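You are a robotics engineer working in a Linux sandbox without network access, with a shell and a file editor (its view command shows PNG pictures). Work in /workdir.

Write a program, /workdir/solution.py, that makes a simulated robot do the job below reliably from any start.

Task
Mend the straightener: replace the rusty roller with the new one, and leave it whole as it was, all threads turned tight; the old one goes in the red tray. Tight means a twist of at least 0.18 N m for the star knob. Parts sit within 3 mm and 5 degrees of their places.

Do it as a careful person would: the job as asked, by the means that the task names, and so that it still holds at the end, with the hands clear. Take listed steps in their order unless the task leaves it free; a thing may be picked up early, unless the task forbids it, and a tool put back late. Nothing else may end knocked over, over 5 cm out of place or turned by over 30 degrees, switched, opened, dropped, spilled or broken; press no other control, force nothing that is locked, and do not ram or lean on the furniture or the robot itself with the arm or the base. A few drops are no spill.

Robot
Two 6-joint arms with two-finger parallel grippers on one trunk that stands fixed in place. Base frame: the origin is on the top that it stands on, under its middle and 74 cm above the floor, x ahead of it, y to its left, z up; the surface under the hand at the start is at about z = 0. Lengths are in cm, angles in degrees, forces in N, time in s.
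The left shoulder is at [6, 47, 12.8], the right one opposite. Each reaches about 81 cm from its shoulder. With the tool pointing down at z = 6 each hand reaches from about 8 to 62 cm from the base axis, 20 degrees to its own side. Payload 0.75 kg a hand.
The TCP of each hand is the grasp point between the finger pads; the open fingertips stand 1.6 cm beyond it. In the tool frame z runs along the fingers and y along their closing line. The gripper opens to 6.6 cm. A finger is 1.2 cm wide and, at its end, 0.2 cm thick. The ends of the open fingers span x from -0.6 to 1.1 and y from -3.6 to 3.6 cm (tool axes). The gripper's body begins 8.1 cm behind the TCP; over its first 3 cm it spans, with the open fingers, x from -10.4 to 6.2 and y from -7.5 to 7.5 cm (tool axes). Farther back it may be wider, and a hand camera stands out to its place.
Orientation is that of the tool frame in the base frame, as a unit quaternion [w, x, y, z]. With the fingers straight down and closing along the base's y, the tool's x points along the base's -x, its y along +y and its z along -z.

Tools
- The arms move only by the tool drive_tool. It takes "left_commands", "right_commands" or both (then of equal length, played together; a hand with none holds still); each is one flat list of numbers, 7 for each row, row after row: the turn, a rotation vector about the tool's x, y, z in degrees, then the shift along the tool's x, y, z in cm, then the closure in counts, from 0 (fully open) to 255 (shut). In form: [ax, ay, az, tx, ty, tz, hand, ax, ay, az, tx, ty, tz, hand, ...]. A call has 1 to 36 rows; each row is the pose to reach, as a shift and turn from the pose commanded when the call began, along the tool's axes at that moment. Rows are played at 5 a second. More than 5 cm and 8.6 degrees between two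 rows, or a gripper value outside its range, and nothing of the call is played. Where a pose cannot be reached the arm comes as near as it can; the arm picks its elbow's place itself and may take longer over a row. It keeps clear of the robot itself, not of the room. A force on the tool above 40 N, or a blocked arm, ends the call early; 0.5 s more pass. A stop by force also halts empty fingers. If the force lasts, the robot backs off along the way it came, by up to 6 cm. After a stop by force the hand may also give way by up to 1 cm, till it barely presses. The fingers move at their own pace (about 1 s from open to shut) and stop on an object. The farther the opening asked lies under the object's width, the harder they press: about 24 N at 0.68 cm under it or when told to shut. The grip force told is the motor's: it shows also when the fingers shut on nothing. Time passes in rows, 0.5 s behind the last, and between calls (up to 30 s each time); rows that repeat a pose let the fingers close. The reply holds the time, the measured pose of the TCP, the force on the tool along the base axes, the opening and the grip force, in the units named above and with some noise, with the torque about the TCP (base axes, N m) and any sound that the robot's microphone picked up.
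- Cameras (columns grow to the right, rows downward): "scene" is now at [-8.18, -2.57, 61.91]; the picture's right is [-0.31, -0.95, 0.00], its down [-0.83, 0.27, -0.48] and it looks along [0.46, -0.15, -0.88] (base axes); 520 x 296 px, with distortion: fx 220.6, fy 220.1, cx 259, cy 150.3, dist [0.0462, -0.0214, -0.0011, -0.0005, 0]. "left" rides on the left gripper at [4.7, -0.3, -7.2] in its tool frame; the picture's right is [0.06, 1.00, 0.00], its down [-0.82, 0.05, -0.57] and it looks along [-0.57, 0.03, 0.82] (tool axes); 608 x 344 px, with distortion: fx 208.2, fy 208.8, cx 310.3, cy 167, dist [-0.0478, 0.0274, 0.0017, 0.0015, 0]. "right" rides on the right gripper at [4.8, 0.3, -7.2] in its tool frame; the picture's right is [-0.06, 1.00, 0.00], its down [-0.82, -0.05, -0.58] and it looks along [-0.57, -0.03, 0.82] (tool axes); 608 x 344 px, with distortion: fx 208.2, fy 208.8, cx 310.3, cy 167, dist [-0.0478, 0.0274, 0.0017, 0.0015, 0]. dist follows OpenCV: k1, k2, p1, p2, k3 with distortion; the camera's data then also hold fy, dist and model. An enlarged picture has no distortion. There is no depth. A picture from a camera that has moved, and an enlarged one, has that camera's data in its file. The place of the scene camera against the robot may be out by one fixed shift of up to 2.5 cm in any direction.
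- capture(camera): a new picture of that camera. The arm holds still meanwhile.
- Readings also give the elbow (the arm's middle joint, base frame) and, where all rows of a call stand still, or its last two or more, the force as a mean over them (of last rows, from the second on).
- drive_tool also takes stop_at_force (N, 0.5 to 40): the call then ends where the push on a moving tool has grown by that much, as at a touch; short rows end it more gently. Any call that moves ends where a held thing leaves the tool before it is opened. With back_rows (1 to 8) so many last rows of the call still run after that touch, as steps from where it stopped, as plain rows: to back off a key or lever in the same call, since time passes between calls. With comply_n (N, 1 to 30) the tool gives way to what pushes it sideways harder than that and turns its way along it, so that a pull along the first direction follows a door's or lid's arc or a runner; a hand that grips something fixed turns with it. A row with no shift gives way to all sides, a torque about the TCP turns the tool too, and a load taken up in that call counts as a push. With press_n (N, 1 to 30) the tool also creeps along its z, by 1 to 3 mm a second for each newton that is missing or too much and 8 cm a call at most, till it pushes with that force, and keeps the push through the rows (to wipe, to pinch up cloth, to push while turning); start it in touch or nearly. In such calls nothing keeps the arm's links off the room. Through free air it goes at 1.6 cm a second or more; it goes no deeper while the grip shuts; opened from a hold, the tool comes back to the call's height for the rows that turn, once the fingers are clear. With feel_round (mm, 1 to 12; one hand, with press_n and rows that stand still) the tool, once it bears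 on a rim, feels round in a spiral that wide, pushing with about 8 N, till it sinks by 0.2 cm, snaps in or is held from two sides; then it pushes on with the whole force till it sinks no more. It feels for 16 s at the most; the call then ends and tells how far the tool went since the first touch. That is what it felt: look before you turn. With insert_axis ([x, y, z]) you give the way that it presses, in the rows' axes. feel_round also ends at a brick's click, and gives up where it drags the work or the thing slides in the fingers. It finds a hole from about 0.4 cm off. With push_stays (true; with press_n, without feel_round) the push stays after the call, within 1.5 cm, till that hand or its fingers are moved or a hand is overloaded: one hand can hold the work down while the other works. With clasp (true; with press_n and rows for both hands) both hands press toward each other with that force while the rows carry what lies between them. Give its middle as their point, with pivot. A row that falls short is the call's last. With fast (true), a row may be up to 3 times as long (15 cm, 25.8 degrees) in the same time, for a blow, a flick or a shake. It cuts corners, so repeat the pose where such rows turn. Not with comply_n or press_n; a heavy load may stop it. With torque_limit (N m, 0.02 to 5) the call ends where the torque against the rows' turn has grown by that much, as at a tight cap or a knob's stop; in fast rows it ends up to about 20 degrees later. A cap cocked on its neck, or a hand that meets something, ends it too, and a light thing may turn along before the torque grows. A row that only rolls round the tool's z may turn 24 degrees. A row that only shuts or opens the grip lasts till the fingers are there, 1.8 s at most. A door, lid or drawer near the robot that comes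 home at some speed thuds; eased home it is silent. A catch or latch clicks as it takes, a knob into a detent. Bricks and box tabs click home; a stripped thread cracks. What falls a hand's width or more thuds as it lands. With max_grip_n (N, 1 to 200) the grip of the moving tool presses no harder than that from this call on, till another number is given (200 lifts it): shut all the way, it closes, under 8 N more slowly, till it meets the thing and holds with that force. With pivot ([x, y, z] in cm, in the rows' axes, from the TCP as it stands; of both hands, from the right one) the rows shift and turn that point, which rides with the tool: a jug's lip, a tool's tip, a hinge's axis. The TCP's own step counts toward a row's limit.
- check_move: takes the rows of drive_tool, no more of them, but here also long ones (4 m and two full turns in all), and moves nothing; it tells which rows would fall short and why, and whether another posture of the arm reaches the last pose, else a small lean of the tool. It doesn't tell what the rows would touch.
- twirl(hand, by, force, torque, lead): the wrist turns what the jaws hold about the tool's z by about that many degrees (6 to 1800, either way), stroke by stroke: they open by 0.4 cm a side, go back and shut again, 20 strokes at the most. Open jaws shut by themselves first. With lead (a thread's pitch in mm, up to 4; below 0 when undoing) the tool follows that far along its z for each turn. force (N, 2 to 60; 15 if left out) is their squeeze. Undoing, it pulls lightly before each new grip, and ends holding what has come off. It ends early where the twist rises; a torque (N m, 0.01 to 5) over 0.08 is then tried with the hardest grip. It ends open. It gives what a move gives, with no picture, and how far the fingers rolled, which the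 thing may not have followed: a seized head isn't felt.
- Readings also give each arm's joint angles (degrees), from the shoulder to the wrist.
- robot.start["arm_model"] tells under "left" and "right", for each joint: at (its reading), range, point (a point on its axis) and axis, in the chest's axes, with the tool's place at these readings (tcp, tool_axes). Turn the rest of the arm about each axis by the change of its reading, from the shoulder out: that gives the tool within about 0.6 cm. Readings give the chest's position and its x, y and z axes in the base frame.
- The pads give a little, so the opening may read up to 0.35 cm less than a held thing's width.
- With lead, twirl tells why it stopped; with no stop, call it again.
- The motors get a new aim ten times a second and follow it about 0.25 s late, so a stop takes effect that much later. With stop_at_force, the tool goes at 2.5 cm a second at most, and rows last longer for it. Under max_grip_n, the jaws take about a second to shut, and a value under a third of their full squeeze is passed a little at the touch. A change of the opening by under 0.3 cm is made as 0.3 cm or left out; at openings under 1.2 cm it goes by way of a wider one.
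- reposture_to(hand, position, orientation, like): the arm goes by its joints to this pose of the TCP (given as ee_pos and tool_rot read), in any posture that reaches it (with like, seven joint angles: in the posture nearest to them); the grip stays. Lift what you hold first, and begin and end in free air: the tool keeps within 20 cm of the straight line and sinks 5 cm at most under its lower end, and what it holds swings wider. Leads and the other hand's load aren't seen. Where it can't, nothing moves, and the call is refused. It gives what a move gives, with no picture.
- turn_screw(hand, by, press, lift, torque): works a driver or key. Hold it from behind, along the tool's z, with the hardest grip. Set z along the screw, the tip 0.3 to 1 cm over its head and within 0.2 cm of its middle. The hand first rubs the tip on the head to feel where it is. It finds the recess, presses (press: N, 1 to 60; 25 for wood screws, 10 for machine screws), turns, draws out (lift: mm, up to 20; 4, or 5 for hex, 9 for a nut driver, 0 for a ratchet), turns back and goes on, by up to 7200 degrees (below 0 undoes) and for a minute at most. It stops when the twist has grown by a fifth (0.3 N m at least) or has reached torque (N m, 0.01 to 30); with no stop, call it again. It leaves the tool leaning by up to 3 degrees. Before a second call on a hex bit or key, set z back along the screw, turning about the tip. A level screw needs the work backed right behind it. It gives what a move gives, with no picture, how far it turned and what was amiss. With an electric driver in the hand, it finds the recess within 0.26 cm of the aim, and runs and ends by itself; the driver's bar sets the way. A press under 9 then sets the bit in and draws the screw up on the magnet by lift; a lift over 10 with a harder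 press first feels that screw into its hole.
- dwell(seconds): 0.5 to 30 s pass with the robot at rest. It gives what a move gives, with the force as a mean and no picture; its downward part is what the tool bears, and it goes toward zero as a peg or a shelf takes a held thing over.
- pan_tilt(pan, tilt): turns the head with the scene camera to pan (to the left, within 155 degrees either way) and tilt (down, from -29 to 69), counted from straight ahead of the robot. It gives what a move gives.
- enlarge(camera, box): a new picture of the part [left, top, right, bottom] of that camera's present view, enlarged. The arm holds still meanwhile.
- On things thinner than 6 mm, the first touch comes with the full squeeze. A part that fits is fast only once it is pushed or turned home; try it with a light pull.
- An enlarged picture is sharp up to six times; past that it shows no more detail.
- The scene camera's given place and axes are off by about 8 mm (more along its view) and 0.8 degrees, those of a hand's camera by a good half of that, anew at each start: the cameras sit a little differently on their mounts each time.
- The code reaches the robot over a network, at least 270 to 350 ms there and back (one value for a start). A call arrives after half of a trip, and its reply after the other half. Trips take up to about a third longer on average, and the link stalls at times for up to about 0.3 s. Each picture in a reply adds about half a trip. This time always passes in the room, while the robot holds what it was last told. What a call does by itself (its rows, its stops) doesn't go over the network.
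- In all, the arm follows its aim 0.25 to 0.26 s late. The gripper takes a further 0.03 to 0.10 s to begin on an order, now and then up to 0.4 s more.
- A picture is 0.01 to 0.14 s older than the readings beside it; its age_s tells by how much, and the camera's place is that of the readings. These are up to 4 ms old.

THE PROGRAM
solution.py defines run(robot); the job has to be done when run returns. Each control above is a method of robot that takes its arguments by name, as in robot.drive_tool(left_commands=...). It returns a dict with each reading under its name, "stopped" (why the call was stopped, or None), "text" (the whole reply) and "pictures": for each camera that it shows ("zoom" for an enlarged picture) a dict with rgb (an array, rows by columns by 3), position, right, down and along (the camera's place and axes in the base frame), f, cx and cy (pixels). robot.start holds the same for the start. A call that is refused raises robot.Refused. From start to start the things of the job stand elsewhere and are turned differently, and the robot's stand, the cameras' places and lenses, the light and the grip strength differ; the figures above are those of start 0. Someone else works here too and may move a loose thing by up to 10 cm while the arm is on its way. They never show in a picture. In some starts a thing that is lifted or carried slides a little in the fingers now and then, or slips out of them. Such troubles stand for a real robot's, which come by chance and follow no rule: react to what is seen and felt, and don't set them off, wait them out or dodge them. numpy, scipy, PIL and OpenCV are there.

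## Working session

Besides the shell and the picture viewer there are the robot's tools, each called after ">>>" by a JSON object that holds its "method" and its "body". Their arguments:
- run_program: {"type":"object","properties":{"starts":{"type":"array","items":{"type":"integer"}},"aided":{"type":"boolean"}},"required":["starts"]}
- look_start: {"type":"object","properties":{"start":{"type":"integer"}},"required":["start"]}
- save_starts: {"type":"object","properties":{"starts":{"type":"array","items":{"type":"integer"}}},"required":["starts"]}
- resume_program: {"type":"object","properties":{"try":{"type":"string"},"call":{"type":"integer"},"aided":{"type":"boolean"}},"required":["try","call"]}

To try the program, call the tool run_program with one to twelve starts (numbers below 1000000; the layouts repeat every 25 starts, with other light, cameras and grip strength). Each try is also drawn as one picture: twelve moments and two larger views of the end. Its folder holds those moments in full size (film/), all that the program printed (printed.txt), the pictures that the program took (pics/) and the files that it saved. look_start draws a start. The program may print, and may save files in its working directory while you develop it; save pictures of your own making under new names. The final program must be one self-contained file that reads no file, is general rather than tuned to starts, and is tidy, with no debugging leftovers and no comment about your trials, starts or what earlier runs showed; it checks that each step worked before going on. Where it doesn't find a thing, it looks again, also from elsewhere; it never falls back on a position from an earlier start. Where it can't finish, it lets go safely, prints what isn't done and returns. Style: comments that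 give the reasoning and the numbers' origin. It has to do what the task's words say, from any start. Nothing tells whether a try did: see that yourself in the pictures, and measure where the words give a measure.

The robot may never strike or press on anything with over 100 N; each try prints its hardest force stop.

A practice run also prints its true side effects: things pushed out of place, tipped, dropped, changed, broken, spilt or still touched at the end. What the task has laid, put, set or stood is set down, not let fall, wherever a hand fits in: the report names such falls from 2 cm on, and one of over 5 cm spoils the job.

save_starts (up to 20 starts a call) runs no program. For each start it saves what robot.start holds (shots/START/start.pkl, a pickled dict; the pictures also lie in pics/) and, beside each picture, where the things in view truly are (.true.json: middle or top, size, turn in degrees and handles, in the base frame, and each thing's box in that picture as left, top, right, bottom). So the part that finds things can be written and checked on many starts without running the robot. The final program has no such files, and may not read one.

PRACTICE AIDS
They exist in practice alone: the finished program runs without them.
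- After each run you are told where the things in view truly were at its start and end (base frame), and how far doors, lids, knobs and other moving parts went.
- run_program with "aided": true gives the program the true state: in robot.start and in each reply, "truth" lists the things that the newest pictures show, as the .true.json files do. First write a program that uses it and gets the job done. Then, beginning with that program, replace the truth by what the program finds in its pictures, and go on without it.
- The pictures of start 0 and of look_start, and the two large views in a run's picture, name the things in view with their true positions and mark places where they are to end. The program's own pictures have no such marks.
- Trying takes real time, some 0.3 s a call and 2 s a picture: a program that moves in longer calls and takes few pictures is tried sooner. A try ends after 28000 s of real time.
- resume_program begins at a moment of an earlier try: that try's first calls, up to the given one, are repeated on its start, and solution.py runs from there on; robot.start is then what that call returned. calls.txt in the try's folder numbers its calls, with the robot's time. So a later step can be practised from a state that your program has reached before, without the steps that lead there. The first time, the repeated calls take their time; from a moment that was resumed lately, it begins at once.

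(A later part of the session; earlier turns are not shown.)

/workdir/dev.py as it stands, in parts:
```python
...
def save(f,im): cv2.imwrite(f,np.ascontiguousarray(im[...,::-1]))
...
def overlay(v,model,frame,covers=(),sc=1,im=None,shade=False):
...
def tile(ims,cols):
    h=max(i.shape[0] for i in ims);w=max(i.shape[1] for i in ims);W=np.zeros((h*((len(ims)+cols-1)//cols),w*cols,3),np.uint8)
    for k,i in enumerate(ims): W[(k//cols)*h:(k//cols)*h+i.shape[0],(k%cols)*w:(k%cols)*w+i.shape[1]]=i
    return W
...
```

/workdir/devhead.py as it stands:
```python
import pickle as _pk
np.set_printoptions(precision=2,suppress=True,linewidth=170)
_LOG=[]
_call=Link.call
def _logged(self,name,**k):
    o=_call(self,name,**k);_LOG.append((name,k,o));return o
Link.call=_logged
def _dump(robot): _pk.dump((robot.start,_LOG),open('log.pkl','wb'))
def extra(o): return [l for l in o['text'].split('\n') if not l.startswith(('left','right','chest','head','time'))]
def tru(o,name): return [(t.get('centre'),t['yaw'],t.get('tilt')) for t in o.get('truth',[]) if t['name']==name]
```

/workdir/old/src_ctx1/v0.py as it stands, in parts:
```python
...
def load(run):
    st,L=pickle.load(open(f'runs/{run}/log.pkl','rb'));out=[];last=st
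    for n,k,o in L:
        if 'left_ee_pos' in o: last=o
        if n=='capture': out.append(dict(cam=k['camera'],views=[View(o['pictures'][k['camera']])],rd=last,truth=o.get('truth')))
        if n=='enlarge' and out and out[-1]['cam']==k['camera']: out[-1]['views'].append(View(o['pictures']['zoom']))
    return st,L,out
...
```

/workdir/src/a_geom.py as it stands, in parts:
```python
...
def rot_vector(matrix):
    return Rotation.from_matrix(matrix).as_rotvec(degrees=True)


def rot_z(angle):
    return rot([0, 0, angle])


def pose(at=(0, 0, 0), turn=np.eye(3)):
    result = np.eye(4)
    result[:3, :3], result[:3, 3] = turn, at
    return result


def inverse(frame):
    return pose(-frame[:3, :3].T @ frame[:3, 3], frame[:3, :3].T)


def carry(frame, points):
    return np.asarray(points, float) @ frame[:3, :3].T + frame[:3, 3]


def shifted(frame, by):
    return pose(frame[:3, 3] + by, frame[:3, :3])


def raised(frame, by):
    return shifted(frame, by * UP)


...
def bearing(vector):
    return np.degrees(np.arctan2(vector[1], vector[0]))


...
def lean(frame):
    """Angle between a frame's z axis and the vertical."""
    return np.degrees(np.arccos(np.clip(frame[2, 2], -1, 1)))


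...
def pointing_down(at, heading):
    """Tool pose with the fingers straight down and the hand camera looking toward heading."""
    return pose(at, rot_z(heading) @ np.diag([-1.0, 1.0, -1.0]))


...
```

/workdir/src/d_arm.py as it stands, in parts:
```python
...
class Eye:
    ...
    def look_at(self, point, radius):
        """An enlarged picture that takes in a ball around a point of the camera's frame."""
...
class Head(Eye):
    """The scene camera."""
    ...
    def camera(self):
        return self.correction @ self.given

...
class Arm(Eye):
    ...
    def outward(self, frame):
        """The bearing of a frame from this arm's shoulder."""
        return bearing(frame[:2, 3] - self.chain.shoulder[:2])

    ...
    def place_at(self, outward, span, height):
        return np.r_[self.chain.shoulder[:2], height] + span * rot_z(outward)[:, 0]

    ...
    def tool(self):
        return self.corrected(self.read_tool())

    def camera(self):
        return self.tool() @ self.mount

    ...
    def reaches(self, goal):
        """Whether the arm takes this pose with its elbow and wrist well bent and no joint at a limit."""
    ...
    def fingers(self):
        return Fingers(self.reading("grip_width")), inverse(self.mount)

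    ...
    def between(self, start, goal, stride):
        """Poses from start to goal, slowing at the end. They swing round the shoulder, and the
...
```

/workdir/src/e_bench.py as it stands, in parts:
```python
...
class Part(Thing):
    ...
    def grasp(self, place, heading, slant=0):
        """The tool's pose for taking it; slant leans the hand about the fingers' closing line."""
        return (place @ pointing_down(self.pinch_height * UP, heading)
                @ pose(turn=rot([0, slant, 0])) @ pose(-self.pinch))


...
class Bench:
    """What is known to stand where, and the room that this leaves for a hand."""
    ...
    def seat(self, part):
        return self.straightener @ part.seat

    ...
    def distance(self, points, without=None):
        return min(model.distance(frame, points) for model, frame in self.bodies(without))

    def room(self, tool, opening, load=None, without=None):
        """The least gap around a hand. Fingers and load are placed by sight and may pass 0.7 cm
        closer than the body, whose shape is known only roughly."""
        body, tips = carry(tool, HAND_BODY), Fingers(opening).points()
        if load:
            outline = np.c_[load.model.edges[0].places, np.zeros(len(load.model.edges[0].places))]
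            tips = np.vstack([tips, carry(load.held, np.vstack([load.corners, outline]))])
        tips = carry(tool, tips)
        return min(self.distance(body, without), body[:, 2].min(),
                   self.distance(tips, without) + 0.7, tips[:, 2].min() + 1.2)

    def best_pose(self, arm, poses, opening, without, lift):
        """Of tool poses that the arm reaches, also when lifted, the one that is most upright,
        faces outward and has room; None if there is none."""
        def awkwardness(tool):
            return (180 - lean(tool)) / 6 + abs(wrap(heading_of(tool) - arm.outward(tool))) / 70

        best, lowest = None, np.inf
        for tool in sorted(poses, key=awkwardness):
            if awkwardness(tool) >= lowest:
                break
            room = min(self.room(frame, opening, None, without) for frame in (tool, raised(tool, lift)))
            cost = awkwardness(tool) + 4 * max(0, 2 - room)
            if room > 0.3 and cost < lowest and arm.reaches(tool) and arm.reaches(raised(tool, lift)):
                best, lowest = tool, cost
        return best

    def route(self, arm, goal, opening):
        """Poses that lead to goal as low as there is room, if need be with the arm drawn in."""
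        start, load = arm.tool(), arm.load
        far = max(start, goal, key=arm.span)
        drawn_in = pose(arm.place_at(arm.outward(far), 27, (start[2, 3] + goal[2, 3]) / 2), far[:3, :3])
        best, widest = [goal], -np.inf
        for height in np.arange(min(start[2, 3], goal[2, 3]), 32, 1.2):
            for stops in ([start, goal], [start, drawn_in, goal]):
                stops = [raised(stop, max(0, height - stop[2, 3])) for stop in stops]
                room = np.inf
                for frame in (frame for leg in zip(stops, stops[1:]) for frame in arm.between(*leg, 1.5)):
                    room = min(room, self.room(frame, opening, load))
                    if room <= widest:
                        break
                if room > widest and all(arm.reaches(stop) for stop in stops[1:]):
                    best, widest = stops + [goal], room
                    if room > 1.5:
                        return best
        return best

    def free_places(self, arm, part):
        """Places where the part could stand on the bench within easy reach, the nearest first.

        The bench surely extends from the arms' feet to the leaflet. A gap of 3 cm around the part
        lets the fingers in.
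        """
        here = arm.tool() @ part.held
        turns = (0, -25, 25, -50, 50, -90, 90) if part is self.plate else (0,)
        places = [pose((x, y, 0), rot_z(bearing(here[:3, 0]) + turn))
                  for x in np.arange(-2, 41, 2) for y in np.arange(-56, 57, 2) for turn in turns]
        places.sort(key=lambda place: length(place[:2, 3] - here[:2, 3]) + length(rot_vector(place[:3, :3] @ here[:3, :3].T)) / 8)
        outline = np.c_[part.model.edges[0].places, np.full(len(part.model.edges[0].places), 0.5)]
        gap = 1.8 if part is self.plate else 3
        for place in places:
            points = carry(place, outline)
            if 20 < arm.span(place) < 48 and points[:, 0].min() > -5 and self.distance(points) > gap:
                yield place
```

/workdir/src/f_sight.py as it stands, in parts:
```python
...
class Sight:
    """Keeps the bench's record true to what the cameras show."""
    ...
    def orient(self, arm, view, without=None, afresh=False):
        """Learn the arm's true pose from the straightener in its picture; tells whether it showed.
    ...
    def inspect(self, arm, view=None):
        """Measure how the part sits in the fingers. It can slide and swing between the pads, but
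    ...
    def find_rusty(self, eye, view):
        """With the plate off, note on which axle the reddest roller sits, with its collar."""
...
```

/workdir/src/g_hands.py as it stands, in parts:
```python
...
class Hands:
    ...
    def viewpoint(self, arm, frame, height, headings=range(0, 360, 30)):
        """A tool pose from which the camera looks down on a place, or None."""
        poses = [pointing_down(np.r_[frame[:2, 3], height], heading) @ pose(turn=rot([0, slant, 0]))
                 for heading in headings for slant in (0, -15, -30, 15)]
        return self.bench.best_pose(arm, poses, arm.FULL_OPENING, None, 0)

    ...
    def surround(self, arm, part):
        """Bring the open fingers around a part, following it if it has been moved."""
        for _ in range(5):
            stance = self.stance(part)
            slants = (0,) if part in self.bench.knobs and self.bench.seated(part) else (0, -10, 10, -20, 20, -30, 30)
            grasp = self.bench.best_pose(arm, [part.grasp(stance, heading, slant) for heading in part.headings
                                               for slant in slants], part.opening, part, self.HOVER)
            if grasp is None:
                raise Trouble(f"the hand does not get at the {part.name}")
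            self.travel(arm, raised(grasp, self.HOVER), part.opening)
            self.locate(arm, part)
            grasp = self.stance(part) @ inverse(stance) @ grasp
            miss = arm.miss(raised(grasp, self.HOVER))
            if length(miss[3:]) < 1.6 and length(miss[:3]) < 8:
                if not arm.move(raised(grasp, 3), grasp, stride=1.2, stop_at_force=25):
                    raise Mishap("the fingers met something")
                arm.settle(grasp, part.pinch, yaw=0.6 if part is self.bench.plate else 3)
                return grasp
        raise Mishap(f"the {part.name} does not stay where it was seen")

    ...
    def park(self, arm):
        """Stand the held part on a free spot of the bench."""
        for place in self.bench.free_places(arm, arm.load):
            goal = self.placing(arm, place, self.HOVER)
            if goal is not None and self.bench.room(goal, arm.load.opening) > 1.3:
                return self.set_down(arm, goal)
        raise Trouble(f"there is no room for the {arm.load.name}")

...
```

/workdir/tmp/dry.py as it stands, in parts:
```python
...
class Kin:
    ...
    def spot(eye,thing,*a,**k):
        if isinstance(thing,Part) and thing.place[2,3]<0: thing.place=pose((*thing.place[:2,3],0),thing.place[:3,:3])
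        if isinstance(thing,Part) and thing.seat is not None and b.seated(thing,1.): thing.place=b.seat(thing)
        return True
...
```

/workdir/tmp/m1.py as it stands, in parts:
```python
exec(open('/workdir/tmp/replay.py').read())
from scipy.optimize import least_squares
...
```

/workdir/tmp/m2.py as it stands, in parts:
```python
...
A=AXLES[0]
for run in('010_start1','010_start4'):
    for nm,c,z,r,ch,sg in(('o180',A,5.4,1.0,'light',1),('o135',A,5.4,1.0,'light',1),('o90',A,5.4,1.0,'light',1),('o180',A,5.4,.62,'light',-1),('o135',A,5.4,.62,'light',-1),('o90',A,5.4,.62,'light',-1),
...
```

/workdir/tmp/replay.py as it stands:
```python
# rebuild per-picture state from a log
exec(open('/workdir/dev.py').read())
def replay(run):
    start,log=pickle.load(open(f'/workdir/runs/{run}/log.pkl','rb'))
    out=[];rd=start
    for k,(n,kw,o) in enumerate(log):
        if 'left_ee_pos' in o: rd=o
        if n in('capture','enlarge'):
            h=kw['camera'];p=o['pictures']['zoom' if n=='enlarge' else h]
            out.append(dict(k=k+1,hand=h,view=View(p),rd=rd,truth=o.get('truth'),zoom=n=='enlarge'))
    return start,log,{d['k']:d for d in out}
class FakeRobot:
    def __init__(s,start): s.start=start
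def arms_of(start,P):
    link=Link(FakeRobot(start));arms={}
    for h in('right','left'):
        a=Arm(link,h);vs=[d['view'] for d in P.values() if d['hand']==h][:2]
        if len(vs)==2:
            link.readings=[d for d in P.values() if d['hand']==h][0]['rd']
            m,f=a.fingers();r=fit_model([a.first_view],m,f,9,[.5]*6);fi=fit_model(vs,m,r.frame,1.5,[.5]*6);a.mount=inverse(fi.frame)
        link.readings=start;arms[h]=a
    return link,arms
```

```bash
cd /workdir; python3 - <<'EOF'
p='/workdir/src/e_bench.py';s=open(p).read()
s=s.replace('''        tips = carry(tool, tips)
        return min(self.distance(body, without), body[:, 2].min(),
                   self.distance(tips, without) + 0.7, tips[:, 2].min() + 1.2)''','''        return min(self.distance(body, without), self.distance(carry(tool, tips), without) + 0.7)''')
s=s.replace("4 * max(0, 2 - room)","2.5 * max(0, 3 - room)")
a=s.index("    def route(");b=s.index("    def free_places")
s=s[:a]+'''    def route(self, arm, goal, opening):
        """Poses that lead to goal as low as there is room: directly, by a bend to either side, or
        with the arm drawn in. The ends rise straight up, where there is always more room."""
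        start = arm.tool()
        line = arm.between(start, goal, 1.5)
        middle = line[(len(line) - 1) // 2]
        side = rot_z(bearing(goal[:2, 3] - start[:2, 3]))[:, 1]
        bends = [[]] + [[shifted(middle, by * side)] for by in (-3, 3, -7, 7)]
        bends += [[pose(arm.place_at(arm.outward(end), 26, middle[2, 3]), end[:3, :3])] for end in (start, goal)]
        best, widest = [goal], -np.inf
        for height in np.arange(min(start[2, 3], goal[2, 3]), 32, 1.2):
            first, last = (raised(end, np.clip(height - end[2, 3], 0, 10)) for end in (start, goal))
            for bend in bends:
                stops = [first] + [raised(stop, max(0, height - stop[2, 3])) for stop in bend] + [last]
                room = np.inf
                for frame in (frame for leg in zip(stops, stops[1:]) for frame in arm.between(*leg, 1.5)):
                    room = min(room, self.room(frame, opening, arm.load))
                    if room <= widest:
                        break
                if room > widest and all(arm.reaches(stop) for stop in stops[1:]):
                    best, widest = stops + [goal], room
                    if room > 1.7:
                        return best
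        return best

'''+s[b:]
open(p,'w').write(s)
p='/workdir/src/g_hands.py';s=open(p).read()
s=s.replace("self.bench.room(goal, arm.load.opening) > 1.3","self.bench.room(goal, arm.load.opening) > 2.8")
s=s.replace('''        for _ in range(5):
            stance = self.stance(part)
            slants''','''        headings = part.headings
        if part is self.bench.plate:  # it cannot be turned round in the hand, and has to go back on
            headings = [heading for heading in headings if arm.reaches(part.grasp(self.bench.seat(part), heading))]
        for _ in range(5):
            stance = self.stance(part)
            slants''').replace("for heading in part.headings\n","for heading in headings\n")
open(p,'w').write(s)
EOF
export OMP_NUM_THREADS=1 OPENBLAS_NUM_THREADS=1; python3 tmp/dry.py $(seq 0 12) > tmp/d1.txt 2>&1 & python3 tmp/dry.py $(seq 13 24) > tmp/d2.txt 2>&1; wait; cat tmp/d1.txt tmp/d2.txt | sed 's/np.float64//;s/array//;s/bridg@[^s]*s0 colla@[^s]*s0//'
```

```text
0 399s cpu30 ((0.39), 'put the rusty roller in the red tray', ([10.9,  1.2, 12.7])) |  rusty@[ 12. -10.] h-90 s10 new r@[  4. -21.] h150 s0 colla@[  0. -14.] h135 s0 bridg@[ 28. -38.] h90 s0 first@[ 20. -32.] h105 s0 sweep300 secon@[ 4. 14.] h-150 s0 sweep300
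1 397s cpu31 ((0.38), 'put the rusty roller in the red tray', ([10.9,  1.2, 11.3])) |  rusty@[ 12. -10.] h-90 s10 new r@[  4. -22.] h165 s0 colla@[  4. -14.] h15 s0 bridg@[ 28. -42.] h90 s0 first@[ 20. -32.] h90 s0 sweep300 secon@[24.  8.] h-150 s0 sweep300
2 391s cpu21 ((0.39), 'put the rusty roller in the red tray', ([10.9,  1.2, 12.7])) |  rusty@[ 12. -10.] h-90 s10 new r@[ -3. -32.] h120 s0 colla@[  4. -14.] h15 s0 bridg@[ 26. -40.] h90 s0 first@[ 24. -22.] h165 s0 sweep300 secon@[ 4. 14.] h-150 s0 sweep300
3 400s cpu26 ((0.38), 'put the rusty roller in the red tray', ([10.9,  1.2, 11.3])) |  rusty@[ 12. -10.] h-90 s10 new r@[  6. -32.] h90 s0 colla@[  4. -14.] h15 s0 bridg@[ 30. -38.] h90 s0 first@[ 24. -26.] h165 s0 sweep300 secon@[24.  4.] h-165 s0 sweep300
4 390s cpu12 ((2.15), 'screw on the second knob', ([15.9,  2.5,  8.9])) |  rusty@[ 12. -10.] h-90 s10 new r@[  2. -22.] h90 s0 colla@[  4. -14.] h15 s0 bridg@[ 28. -36.] h90 s0 first@[ 24. -22.] h165 s0 sweep300 secon@[24.  4.] h-165 s0 sweep300
5 397s cpu22 ((0.38), 'put the rusty roller in the red tray', ([10.9,  1.2, 11.8])) |  rusty@[ 12. -10.] h-90 s10 new r@[  8. -34.] h90 s10 colla@[  4. -14.] h15 s0 bridg@[ 28. -38.] h90 s0 first@[ 24. -22.] h165 s0 sweep300 secon@[24.  4.] h-165 s0 sweep300
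6 399s cpu21 ((0.38), 'put the rusty roller in the red tray', ([10.9,  1.2, 11.3])) |  rusty@[ 12. -10.] h-90 s10 new r@[ 22. -12.] h180 s0 colla@[  4. -14.] h15 s0 bridg@[ 28. -36.] h90 s0 first@[ 24. -22.] h165 s0 sweep300 secon@[26. 14.] h165 s0 sweep300
7 396s cpu32 ((0.16), 'put the rusty roller in the red tray', ([27.1, 26.3, 17.3])) |  rusty@[ 12. -10.] h-90 s10 new r@[  3. -26.] h150 s0 colla@[  4. -14.] h15 s0 bridg@[ 28. -36.] h90 s0 first@[ 20. -32.] h75 s0 sweep300 secon@[ 4. 14.] h-150 s0 sweep300
8 396s cpu23 ((0.87), 'put the rusty roller in the red tray', ([28.3,  6.1, 15.2])) |  rusty@[ 12. -10.] h-90 s10 new r@[  2. -16.] h135 s0 colla@[  4. -24.] h150 s0 bridg@[ 26. -40.] h90 s0 first@[ 24. -22.] h165 s0 sweep300 secon@[24.  6.] h-180 s0 sweep300
9 392s cpu20 ((0.38), 'put the rusty roller in the red tray', ([10.9,  1.2, 12.8])) |  rusty@[ 12. -10.] h-90 s10 new r@[  1. -19.] h105 s0 colla@[  4. -26.] h150 s0 bridg@[ 26. -40.] h90 s0 first@[ 24. -22.] h180 s0 sweep300 secon@[ 4. 14.] h-150 s0 sweep300
10 390s cpu12 ((1.97), 'put the rusty roller in the red tray', ([33.8, 19.8, 14.8])) |  rusty@[ 12. -10.] h-90 s10 new r@[ 12. -32.] h90 s0 colla@[  4. -14.] h15 s0 bridg@[ 26. -44.] h90 s0 first@[ 20. -32.] h75 s0 sweep300 secon@[24.  4.] h-165 s0 sweep300
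11 397s cpu22 ((0.39), 'put the rusty roller in the red tray', ([10.9,  1.2, 11.3])) |  rusty@[ 12. -10.] h-90 s10 new r@[ 25. -28.] h135 s0 colla@[  4. -14.] h15 s0 bridg@[ 26. -46.] h90 s0 first@[ 24. -18.] h-165 s0 sweep300 secon@[24.  8.] h-150 s0 sweep300
12 392s cpu23 ((1.66), 'put on the new roller', ([12.1, -4.7,  9.5])) |  rusty@[12. -5.] h-90 s0 new r@[23. -6.] h180 s0 colla@[ 24. -14.] h165 s0 bridg@[  2. -22.] h115 s0 first@[ 16. -28.] h60 s0 sweep300 secon@[24.  8.] h-165 s0 sweep300
13 384s cpu30 ((1.11), 'put the rusty roller in the red tray', ([29.6,  4.7, 21.5])) |  rusty@[12. -5.] h-90 s0 new r@[  1. -15.] h135 s0 colla@[  4. -22.] h150 s0 bridg@[ 26. -38.] h115 s0 first@[ 16. -28.] h60 s0 sweep300 secon@[ 4. 14.] h-60 s0 sweep300
14 396s cpu13 ((1.71), 'put on the new roller', ([  1.9, -15.1,   9.5])) |  rusty@[ 12. -10.] h-90 s10 new r@[ -1. -14.] h135 s0 colla@[  4. -18.] h15 s0 bridg@[ 26. -40.] h90 s0 first@[ 24. -22.] h165 s0 sweep300 secon@[24.  4.] h-165 s0 sweep300
15 401s cpu25 ((0.38), 'put the rusty roller in the red tray', ([10.9,  1.2, 11.3])) |  rusty@[ 12. -10.] h-90 s10 new r@[ 23. -24.] h180 s0 colla@[  4. -14.] h15 s0 bridg@[ 30. -36.] h90 s0 first@[ 20. -32.] h75 s0 sweep300 secon@[24.  4.] h-165 s0 sweep300
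16 394s cpu23 ((0.38), 'put the rusty roller in the red tray', ([10.9,  1.2, 11.3])) |  rusty@[ 12. -10.] h-90 s10 new r@[  2. -12.] h45 s10 colla@[  4. -20.] h150 s0 bridg@[ 28. -40.] h90 s0 first@[ 20. -32.] h75 s0 sweep300 secon@[ 4. 14.] h-150 s0 sweep300
17 402s cpu33 ((0.38), 'put the rusty roller in the red tray', ([10.9,  1.2, 11.3])) |  rusty@[ 12. -10.] h-90 s10 new r@[ 22. -28.] h0 s0 colla@[  4. -14.] h15 s0 bridg@[ 28. -40.] h90 s0 first@[  4. -22.] h15 s0 sweep300 secon@[ 4. 14.] h-150 s0 sweep300
18 391s cpu21 ((1.71), 'put the rusty roller in the red tray', ([30.4, 10.1, 17.5])) |  rusty@[ 12. -10.] h-90 s10 new r@[ 25. -19.] h150 s0 colla@[  4. -14.] h15 s0 bridg@[ 28. -36.] h90 s0 first@[ 20. -32.] h75 s0 sweep300 secon@[24.  6.] h-165 s0 sweep300
19 391s cpu26 ((0.37), 'put the rusty roller in the red tray', ([32. , 14.3, 18. ])) |  rusty@[ 12. -10.] h-90 s10 new r@[  1. -24.] h105 s0 colla@[  4. -14.] h15 s0 bridg@[ 28. -42.] h90 s0 first@[ 20. -32.] h75 s0 sweep300 secon@[ 4. 14.] h-150 s0 sweep300
20 387s cpu51 ((-0.06), 'put on the new roller', ([27.4, 11.4, 18.2])) |  rusty@[12. -5.] h-90 s0 new r@[  1. -11.] h-45 s0 colla@[  4. -18.] h150 s0 bridg@[ 26. -44.] h90 s0 first@[ 16. -28.] h60 s0 sweep300 secon@[ 4. 14.] h-60 s0 sweep300
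21 396s cpu26 ((0.38), 'put the rusty roller in the red tray', ([10.9,  1.2, 11.3])) |  rusty@[ 12. -10.] h-90 s10 new r@[ -4. -35.] h105 s20 colla@[  4. -14.] h15 s0 bridg@[ 28. -36.] h90 s0 first@[ 20. -32.] h75 s0 sweep300 secon@[ 4. 14.] h-150 s0 sweep300
22 378s cpu27 ((0.87), 'put the rusty roller in the red tray', ([27.1,  2. , 20.5])) |  rusty@[12. -5.] h-90 s0 new r@[23. -9.] h165 s10 colla@[ 22. -28.] h-15 s0 bridg@[  2. -22.] h115 s0 first@[ 16. -28.] h60 s0 sweep300 secon@[ 4. 14.] h-60 s0 sweep300
23 403s cpu13 ((1.63), 'find the rusty roller', ([ 25.7, -33.1,   9.8])) |  rusty@[ 12. -10.] h-90 s10 new r@[  1. -22.] h105 s0 colla@[  4. -14.] h15 s0 bridg@[ 26. -42.] h-65 s0 first@[ 24. -20.] h180 s0 sweep300 secon@[24.  4.] h-165 s0 sweep300
24 387s cpu30 ((1.53), 'put the rusty roller in the red tray', ([30.9,  5.1, 22. ])) |  rusty@[12. -5.] h-90 s0 new r@[ 26. -11.] h75 s0 colla@[ 14. -28.] h75 s0 bridg@[  2. -22.] h115 s0 first@[ 24. -20.] h165 s0 sweep300 secon@[24.  8.] h-165 s0 sweep300
```

```bash
cd /workdir; cat > tmp/t1.py <<'EOF'
exec(open('/workdir/tmp/replay.py').read())
import time
for run,err in(('010_start1',([-.6,1.3,1.9],[-.2,-.55,.15])),('010_start4',([-2.3,-2.6,4.3],[1,.5,.1]))):
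    start,log,P=replay(run);link,arms=arms_of(start,P);a=arms['right'];ks=sorted(P);ims=[]
    b=Bench(list(arms.values()));b.straightener=pose((14,-10,0));S=Sight(b,Head(link))
    for p in(b.plate,*b.knobs):p.place=b.seat(p)
    def at(i,zi=None):
        link.readings=P[ks[i]]['rd'];a.look_at=lambda *x:P[ks[i+1 if zi is None else zi]]['view'];return P[ks[i]]['view']
    def show(tag,ok,F,v,m,cov=()): print(tag,ok,F[:3,3],rot_vector(F[:3,:3]))
    b.straightener=pose((16,-12.5,0));t0=time.time();v=at(2);print('afresh',S.orient(a,v,afresh=True),a.error_turn,a.error_shift,time.time()-t0);b.straightener=pose((14,-10,0));print(S.orient(a,v,afresh=True),a.error_turn,a.error_shift)
    k=b.knobs[0];t0=time.time();a.look_at=lambda *x:v;ok=S.spot(a,k,v);print('knob on stud',ok,k.place[:3,3],time.time()-t0)
    flip=np.diag([-1.,1,-1,1])
    def held(part,i,z):
        v=at(i);part.held=inverse(pointing_down((0,0,z),90));a.load=part;t0=time.time();ok=S.inspect(a,v);H=part.held
        print('held',part.name,ok,H[:3,3],'axis',np.degrees(H[:2,2]),round(time.time()-t0,1));w=a.look_at() if part.radius<3 else v
        ims.append(overlay(w,part.model,inverse(a.mount)@H,[a.fingers()]));a.load=None
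    def parked(part,i,xy):
        v=at(i,i);part.place=pose((*xy,0));ok=S.spot(a,part,v);print('parked',part.name,ok,part.place[:3,3],lean(part.place));ims.append(overlay(v,part.model,inverse(a.camera())@part.place,[a.fingers()]))
    held(k,4,2.2);parked(k,6,(24,-37));b.knobs[1].place=pose((3,16,0))
    v=at(16);print(S.orient(a,v),a.error_turn,a.error_shift);print(S.orient(a,v,b.plate),a.error_turn,a.error_shift);print(S.spot(a,b.plate,v),b.plate.place[:3,3],rot_vector(b.plate.place[:3,:3]))
    held(b.plate,17,2.4);held(b.plate,18,2.4);b.plate.place=pose((23.2,-18,0))
    for i in(20,22,24): v=at(i);print('open',S.orient(a,v),a.error_turn,a.error_shift,b.open_axle or S.find_rusty(a,v),b.open_axle)
    print('collar on',S.spot(a,b.collar,v),b.collar.place[:3,3],lean(b.collar.place))
    held(b.collar,26,1.75);parked(b.collar,28,(2,-13))
    v=at(29);print(S.orient(a,v,b.rusty),a.error_turn,a.error_shift);print('roller on',S.spot(a,b.rusty,v),b.rusty.place[:3,3],lean(b.rusty.place))
    held(b.rusty,31,1.85);parked(b.rusty,33,(8,-31))
    v=at(36);b.plate.place=pose((28,-12,0));t0=time.time();print('moved plate',S.spot(a,b.plate,v),b.plate.place[:3,3],rot_vector(b.plate.place[:3,:3]),time.time()-t0)
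    save(f'tmp/{run}.png',tile(ims,3))
EOF
python3 tmp/t1.py
```

```text
afresh True [-0.75  1.35  1.69] [-1.69 -3.42  0.09] 2.7931811809539795
True [-0.75  1.53  1.7 ] [-0.1  -0.62  0.09]
knob on stud True [ 15.89 -22.47   6.08] 0.0906531810760498
held first star knob True [ 0.2  -0.    1.99] axis [-0.21 -0.06] 0.2
parked first star knob True [ 24.14 -37.12   0.16] 0.19719184986935595
True [-0.35  1.37  1.78] [-0.14 -0.62  0.14]
True [-0.45  1.32  1.71] [-0.15 -0.61  0.15]
True [ 14.   -10.02   5.52] [ 0.14 -0.94 -0.06]
held bridge plate True [ 0.16 -0.03  2.55] axis [-0.69  0.43] 0.1
held bridge plate True [ 0.25 -0.01  2.59] axis [-5.13 -0.19] 0.2
open True [-0.86  1.16  1.89] [-0.3  -0.51  0.2 ] True (-1.9, 0.0)
open True [-0.62  1.24  1.44] [-0.25 -0.48  0.2 ] (-1.9, 0.0) (-1.9, 0.0)
open True [-0.63  1.33  1.92] [-0.2  -0.57  0.2 ] (-1.9, 0.0) (-1.9, 0.0)
collar on True [ 12.07 -10.01   4.47] 1.307107765305752
held collar True [0.04 0.   1.75] axis [-0.61 -0.25] 0.2
parked collar True [  2.03 -12.89  -0.02] 1.0421566671496112
True [-0.68  1.14  1.81] [-0.23 -0.57  0.18]
roller on True [ 12.04 -10.01   2.45] 0.11125064830068558
held rusty roller True [-0.07 -0.    1.7 ] axis [0.53 0.1 ] 0.1
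parked rusty roller True [  7.96 -30.73   0.13] 0.32389030761883714
moved plate True [ 23.07 -17.68   0.05] [ 0.47 -0.13 -0.68] 2.081449508666992
afresh True [-2.41 -2.55  4.16] [-0.66 -2.44  0.13] 2.4873032569885254
True [-2.63 -2.38  4.18] [0.92 0.41 0.14]
knob on stud True [ 15.9  -22.45   5.99] 0.08365893363952637
held first star knob True [ 0.1  -0.01  2.23] axis [-0.51  0.12] 0.2
parked first star knob True [ 24.15 -36.93   0.18] 0.24177669813538882
True [-2.19 -2.36  4.06] [1.05 0.51 0.1 ]
True [-2.21 -2.54  4.02] [0.96 0.5  0.12]
True [ 14.01 -10.1    5.55] [ 0.23 -0.86 -0.04]
held bridge plate True [ 0.03 -0.03  2.3 ] axis [0.06 0.47] 0.1
held bridge plate True [ 0.07 -0.01  2.33] axis [-2.26 -0.12] 0.1
open True [-2.66 -2.61  4.54] [0.99 0.61 0.16] True (-1.9, 0.0)
open True [-2.45 -2.6   4.17] [0.99 0.59 0.13] (-1.9, 0.0) (-1.9, 0.0)
open True [-2.44 -2.58  4.18] [1.04 0.55 0.17] (-1.9, 0.0) (-1.9, 0.0)
collar on True [ 12.06 -10.02   4.46] 1.299552503998982
held collar True [-0.02 -0.    1.61] axis [ 0.37 -0.44] 0.2
parked collar True [  1.89 -12.81   0.05] 1.030049607569483
True [-2.37 -2.64  4.35] [1.07 0.57 0.12]
roller on True [ 12.09 -10.     2.43] 0.34106247596426187
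held rusty roller True [-0.11 -0.01  1.74] axis [0.98 0.05] 0.1
parked rusty roller True [  7.98 -30.58   0.08] 0.21275081776758437
moved plate True [ 22.94 -17.58   0.06] [ 0.43 -0.28  0.68] 1.7327079772949219
```

```bash
cd /workdir; ls; wc -l src/*; cat build.sh; cat src/a_geom.py
```

```text
__pycache__
build.sh
dev.py
devhead.py
e.py
layouts.txt
old
pics
runs
sheet.py
shots
solution.py
src
start0
tmp
   98 src/a_geom.py
  247 src/b_fit.py
  199 src/c_models.py
  298 src/d_arm.py
  177 src/e_bench.py
  128 src/f_sight.py
  223 src/g_hands.py
  162 src/h_job.py
 1532 total
#!/bin/bash
# build.sh [experiment file]
cd /workdir
if [ -n "$1" ]; then cat src/[a-j]_*.py devhead.py $1 > solution.py; else cat src/[a-z]_*.py > solution.py; fi
python3 -m py_compile solution.py
from collections import namedtuple
from functools import cache
from itertools import groupby

import cv2
import numpy as np
from scipy.spatial import ConvexHull
from scipy.spatial.transform import Rotation


class Mishap(Exception):
    """A move went otherwise than planned; the step can be tried again."""


class Trouble(Exception):
    """A step did not work, and trying it again has not helped."""


# ---------------------------------------------------------------- geometry
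# Poses are 4 x 4 matrices; lengths are in cm and angles in degrees.

UP = np.array([0.0, 0.0, 1.0])


def rot(vector):
    return Rotation.from_rotvec(vector, degrees=True).as_matrix()


def rot_vector(matrix):
    return Rotation.from_matrix(matrix).as_rotvec(degrees=True)


def rot_z(angle):
    return rot([0, 0, angle])


def pose(at=(0, 0, 0), turn=np.eye(3)):
    result = np.eye(4)
    result[:3, :3], result[:3, 3] = turn, at
    return result


def inverse(frame):
    return pose(-frame[:3, :3].T @ frame[:3, 3], frame[:3, :3].T)


def carry(frame, points):
    return np.asarray(points, float) @ frame[:3, :3].T + frame[:3, 3]


def shifted(frame, by):
    return pose(frame[:3, 3] + by, frame[:3, :3])


def raised(frame, by):
    return shifted(frame, by * UP)


def turned(frame, angle):
    """A frame turned about its own z axis."""
    return frame @ pose(turn=rot_z(angle))


def nearest_rotation(axes):
    """The rotation whose columns are these (rounded) axes."""
    return Rotation.from_matrix(np.array(axes, float).T).as_matrix()


def wrap(angle, period=360):
    return (angle + period / 2) % period - period / 2


def bearing(vector):
    return np.degrees(np.arctan2(vector[1], vector[0]))


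def length(vector):
    return float(np.linalg.norm(vector))


def lean(frame):
    """Angle between a frame's z axis and the vertical."""
    return np.degrees(np.arccos(np.clip(frame[2, 2], -1, 1)))


def levelled(frame):
    return pose(frame[:3, 3], rot_z(bearing(frame[:3, 0])))


def pointing_down(at, heading):
    """Tool pose with the fingers straight down and the hand camera looking toward heading."""
    return pose(at, rot_z(heading) @ np.diag([-1.0, 1.0, -1.0]))


def heading_of(tool):
    return bearing(tool[:3, 1]) - 90
```

```bash
cd /workdir; cat src/d_arm.py
```

```text
# ---------------------------------------------------------------- cameras and arms

class Link:
    """Passes calls to the robot and keeps the newest readings."""

    def __init__(self, robot):
        self.robot, self.readings = robot, robot.start

    def call(self, name, **arguments):
        reply = getattr(self.robot, name)(**arguments)
        if "left_ee_pos" in reply:
            self.readings = reply
        return reply


class Eye:
    """One of the cameras; camera() tells its true place, as well as it is known."""

    def __init__(self, link, name):
        self.link, self.name = link, name
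        self.first_view = View(link.readings["pictures"][name])

    def look(self):
        return View(self.link.call("capture", camera=self.name)["pictures"][self.name])

    def look_at(self, point, radius):
        """An enlarged picture that takes in a ball around a point of the camera's frame."""
        wide = self.first_view
        half = wide.size * np.clip(radius / length(point) * wide.focal[1] / wide.size[1], 1 / 12, 0.45)
        middle = np.clip(wide.project(point), half, wide.size - half)
        box = [int(v) for v in (*(middle - half), *(middle + half))]
        return View(self.link.call("enlarge", camera=self.name, box=box)["pictures"]["zoom"])


class Head(Eye):
    """The scene camera."""

    def __init__(self, link):
        super().__init__(link, "scene")
        self.given, self.correction = self.first_view.given, np.eye(4)

    def camera(self):
        return self.correction @ self.given

    def learn(self, camera):
        self.correction = camera @ inverse(self.given)

    def turn(self, pan, tilt):
        self.link.call("pan_tilt", pan=pan, tilt=tilt)

    def look(self):
        view = super().look()
        self.given = view.given
        return view

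    def covers(self):
        return []


class Chain:
    """The kinematics of one arm."""

    JOINTS = [0, 1, 3, 4, 5, 6]  # the third of the seven joints that are read does not move

    def __init__(self, start, side):
        model = start["arm_model"][side]
        chest = pose(start["chest position"], nearest_rotation(start["chest axes"]))
        self.home, self.limits, points, axes = (np.array(model[key], float)[self.JOINTS]
                                                for key in ("at", "range", "point", "axis"))
        self.points = carry(chest, points)
        self.axes = axes @ chest[:3, :3].T / np.linalg.norm(axes, axis=1)[:, None]
        self.tool = chest @ pose(model["tcp"], nearest_rotation(model["tool_axes"]))
        self.shoulder = self.points[1]

    def forward(self, angles):
        """The tool's pose, and its turn and shift for a degree of each joint."""
        frame, axes, points = np.eye(4), [], []
        for point, axis, turn in zip(self.points, self.axes, rot(self.axes * (angles - self.home)[:, None])):
            axes.append(frame[:3, :3] @ axis)
            points.append(carry(frame, point))
            frame = frame @ pose(point - turn @ point, turn)
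        frame = frame @ self.tool
        return frame, np.c_[axes, np.radians(np.cross(axes, frame[:3, 3] - np.array(points)))].T

    def solve(self, goal, angles):
        """The joint angles near the given ones that put the tool at goal, or nearest to it."""
        for _ in range(25):
            frame, slopes = self.forward(angles)
            miss = np.r_[rot_vector(goal[:3, :3] @ frame[:3, :3].T), goal[:3, 3] - frame[:3, 3]]
            step = np.linalg.solve(slopes.T @ slopes + 1e-4 * np.eye(6), slopes.T @ miss)
            angles = angles + step * min(1, 15 / max(np.abs(step).max(), 1e-9))
            if np.abs(step).max() < 0.002:
                break
        return angles


class Arm(Eye):
    """One arm with its camera. Poses are true ones: the readings, corrected by what the camera saw."""

    # Friction lets a joint's command wander this far either way before the joint follows
    # (degrees, from slow sweeps to and fro; taken a little short so that no step overshoots).
    PLAY = np.array([0.22, 0.5, 0.55, 0.08, 0.22, 0.3])
    FULL_OPENING = 6.6

    def __init__(self, link, side):
        super().__init__(link, side)
        self.chain = Chain(link.readings, side)
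        self.rest = self.read_tool()
        self.closure = 0
        self.load = None  # the part in the fingers
        self.wound = np.zeros(6)  # how far each joint's command stands from the joint
        self.error_turn, self.error_shift = np.zeros(3), np.zeros(3)
        self.mount = inverse(self.read_tool()) @ self.first_view.given  # the camera in the tool's frame

    # ---- where it is

    def reading(self, name):
        return self.link.readings[f"{self.name}_{name}"]

    def read_tool(self):
        w, x, y, z = self.reading("tool_rot")
        return pose(self.reading("ee_pos"), Rotation.from_quat([x, y, z, w]).as_matrix())

    def angles(self):
        return self.chain.solve(self.read_tool(), np.array(self.reading("joint angles"))[Chain.JOINTS])

    def outward(self, frame):
        """The bearing of a frame from this arm's shoulder."""
        return bearing(frame[:2, 3] - self.chain.shoulder[:2])

    def span(self, frame):
        """The level distance of a frame from this arm's shoulder."""
        return length(frame[:2, 3] - self.chain.shoulder[:2])

    def place_at(self, outward, span, height):
        return np.r_[self.chain.shoulder[:2], height] + span * rot_z(outward)[:, 0]

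    def corrected(self, tool, way=1):
        """A read pose made true, or with way -1 the reverse. The error stems from the joints,
        so it is kept in axes that swing round with the arm."""
        swing = rot_z(self.outward(tool))
        return pose(tool[:3, 3] + way * swing @ self.error_shift,
                    rot(way * swing @ self.error_turn) @ tool[:3, :3])

    def tool(self):
        return self.corrected(self.read_tool())

    def camera(self):
        return self.tool() @ self.mount

    def learn(self, camera):
        """Take in the true place of the camera, just measured."""
        true, read = camera @ inverse(self.mount), self.read_tool()
        swing = rot_z(self.outward(read))
        self.error_turn = swing.T @ rot_vector(true[:3, :3] @ read[:3, :3].T)
        self.error_shift = swing.T @ (true[:3, 3] - read[:3, 3])

    def reaches(self, goal):
        """Whether the arm takes this pose with its elbow and wrist well bent and no joint at a limit."""
        goal, outward = self.corrected(goal, -1), self.outward(goal)
        way = np.sign(self.chain.axes[0, 2])  # the left arm's joints count the other way round
        angles = self.chain.solve(goal, np.array([way * outward, 10, 100, 0, 70, way * wrap(outward - heading_of(goal))]))
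        low, high = self.chain.limits.T
        return (length(self.chain.forward(angles)[0][:3, 3] - goal[:3, 3]) < 0.05 and angles[2] > 48
                and angles[4] > 20 and (angles > low + 6).all() and (angles < high - 6).all())

    # ---- seeing

    def fingers(self):
        return Fingers(self.reading("grip_width")), inverse(self.mount)

    def covers(self):
        """What the hand puts in front of its own camera."""
        return [self.fingers()] + ([(self.load.model, inverse(self.mount) @ self.load.held)] if self.load else [])

    def calibrate(self):
        """Find how the camera sits on the hand from the open fingers; it is up to 1 cm off as given."""
        model, frame = self.fingers()
        freedom = [0.5] * 6
        wide = self.look()
        rough = fit_model([wide], model, frame, 9, freedom)
        fine = fit_model([wide, self.look_at(carry(rough.frame, (0, 0, 0.5)), 2.6)], model, rough.frame, 1.5, freedom)
        if fine.share > 0.6:
            self.mount = inverse(fine.frame)
        return fine.share > 0.6

    # ---- moving

    def drive(self, rows, **options):
        """Play rows and tell whether they were stopped. A lost load is a mishap."""
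        reply = self.link.call("drive_tool", **{f"{self.name}_commands": [float(v) for v in rows]}, **options)
        if reply["stopped"]:
            self.wound = np.zeros(6)
        if self.load and not self.holds(self.load):
            raise Mishap(f"the {self.load.name} slipped out of the fingers")
        return bool(reply["stopped"])

    def holds(self, part):
        return abs(self.reading("grip_width") - part.width) < 0.35

    def play(self, path, touching=False, **options):
        """Drive through a list of joint angles. Each command leads its joint by the joint's play,
        the way that it is going, so that the hand keeps to the path.

        In free air a joint that ends farther than that from its command has sagged, which is
        forgotten. When touching, the hand is pressing, and the next move has to undo that first.
        """
        while path:
            part, path = path[:36], path[36:]
            before = self.angles()
            origin = inverse(self.chain.forward(before + self.wound)[0])
            wound, rows = self.wound, []
            for angles in part:
                wound = np.clip(wound + np.clip(8 * (angles - before), -1, 1) * self.PLAY * 2,
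                                -self.PLAY, self.PLAY)
                row = origin @ self.chain.forward(angles + wound)[0]
                rows += [*rot_vector(row[:3, :3]), *row[:3, 3], self.closure]
                before = angles
            if self.drive(rows, **options):
                return False
            self.wound = before + wound - self.angles()
            if not touching:
                self.wound = np.clip(self.wound, -self.PLAY, self.PLAY)
        return True

    def between(self, start, goal, stride):
        """Poses from start to goal, slowing at the end. They swing round the shoulder, and the
        hand's heading stays within half a turn of the arm's, since the wrist rolls no farther."""
        first, last = (np.array([self.outward(frame), self.span(frame), frame[2, 3]]) for frame in (start, goal))
        yaw = last[0] - first[0] + wrap(heading_of(goal) - last[0]) - wrap(heading_of(start) - first[0])
        tilt = rot_vector(rot_z(-yaw) @ goal[:3, :3] @ start[:3, :3].T)
        way = length((last - first) * (np.radians(max(first[1], last[1])), 1, 1))
        count = int(np.ceil(max(way / stride, (abs(yaw) + length(tilt)) / 6, 0.01)))  # rows may turn 8.6
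        return [pose(self.place_at(*(first + share * (last - first))),
                     rot_z(share * yaw) @ rot(share * tilt) @ start[:3, :3])
                for share in [*np.arange(1, count) / count, 1 - 0.3 / count, 1]]

    def move(self, *goals, stride=3.0, **options):
        """Go through true poses, stride cm a row; tells whether the hand got there unstopped."""
        start, path = self.read_tool(), [self.angles()]
        for goal in goals:
            goal = self.corrected(goal, -1)
            for frame in self.between(start, goal, stride):
                path.append(self.chain.solve(frame, path[-1]))
            start = goal
        return self.play(path[1:], **options)

    def miss(self, goal, point=(0, 0, 0)):
        """The turn to goal, and the shift that takes a point of the tool's frame there."""
        tool = self.tool()
        return np.r_[rot_vector(goal[:3, :3] @ tool[:3, :3].T), carry(goal, point) - carry(tool, point)]

    def settle(self, goal, point=(0, 0, 0), across=0.05, height=0.12, tilt=0.6, yaw=3.0):
        """Bring a point of the tool to its place in small steps, within the given tolerances.

        Shoulder and elbow stick most, so what can be done by the other joints is left to them.
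        """
        allowed = np.array([tilt, tilt, yaw, across, across, height])
        reluctance = np.array([0.1, 1.0, 1.0, 0.1, 0.1, 0.1])
        for _ in range(10):
            miss = self.miss(goal, point)
            if (np.abs(miss) < allowed).all():
                return
            angles = self.angles()
            frame, slopes = self.chain.forward(angles)
            slopes[3:] += np.radians(np.cross(slopes[:3].T, frame[:3, :3] @ point)).T
            slopes /= allowed[:, None]
            step = np.linalg.solve(slopes.T @ slopes + np.diag(reluctance), slopes.T @ (miss / allowed))
            count = int(np.abs(step).max() / 1.5) + 1
            if not self.play([angles + step * (k + 1) / count for k in range(count)]):
                raise Mishap("the hand met something")

    def ease(self):
        """Stop pressing: command the pose that the arm has."""
        angles = self.angles()
        row = inverse(self.chain.forward(angles + self.wound)[0]) @ self.chain.forward(angles)[0]
        self.drive([*rot_vector(row[:3, :3]), *row[:3, 3], self.closure])
        self.wound = np.clip(angles - self.angles(), -self.PLAY, self.PLAY)

    def set_opening(self, opening):
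        """Have the fingers go to this opening during the next move."""
        self.closure = round(255 * (1 - opening / self.FULL_OPENING))

    def grip(self, opening, **options):
        """Open to a width, or with 0 shut on whatever is between the fingers."""
        self.load = None
        self.set_opening(opening)
        self.drive([0, 0, 0, 0, 0, 0, self.closure], **options)

    def roll(self, angle, rise=0.0, pace=22, **options):
        """Turn the hand about its own axis, anticlockwise seen from above; pace is degrees a row.
        Tells whether it was stopped."""
        count = int(np.ceil(abs(angle) / pace))
        self.wound[5] = 0
        return self.drive([value for k in range(1, count + 1)
                           for value in (0, 0, -angle * k / count, 0, 0, -rise * k / count, self.closure)], **options)
```

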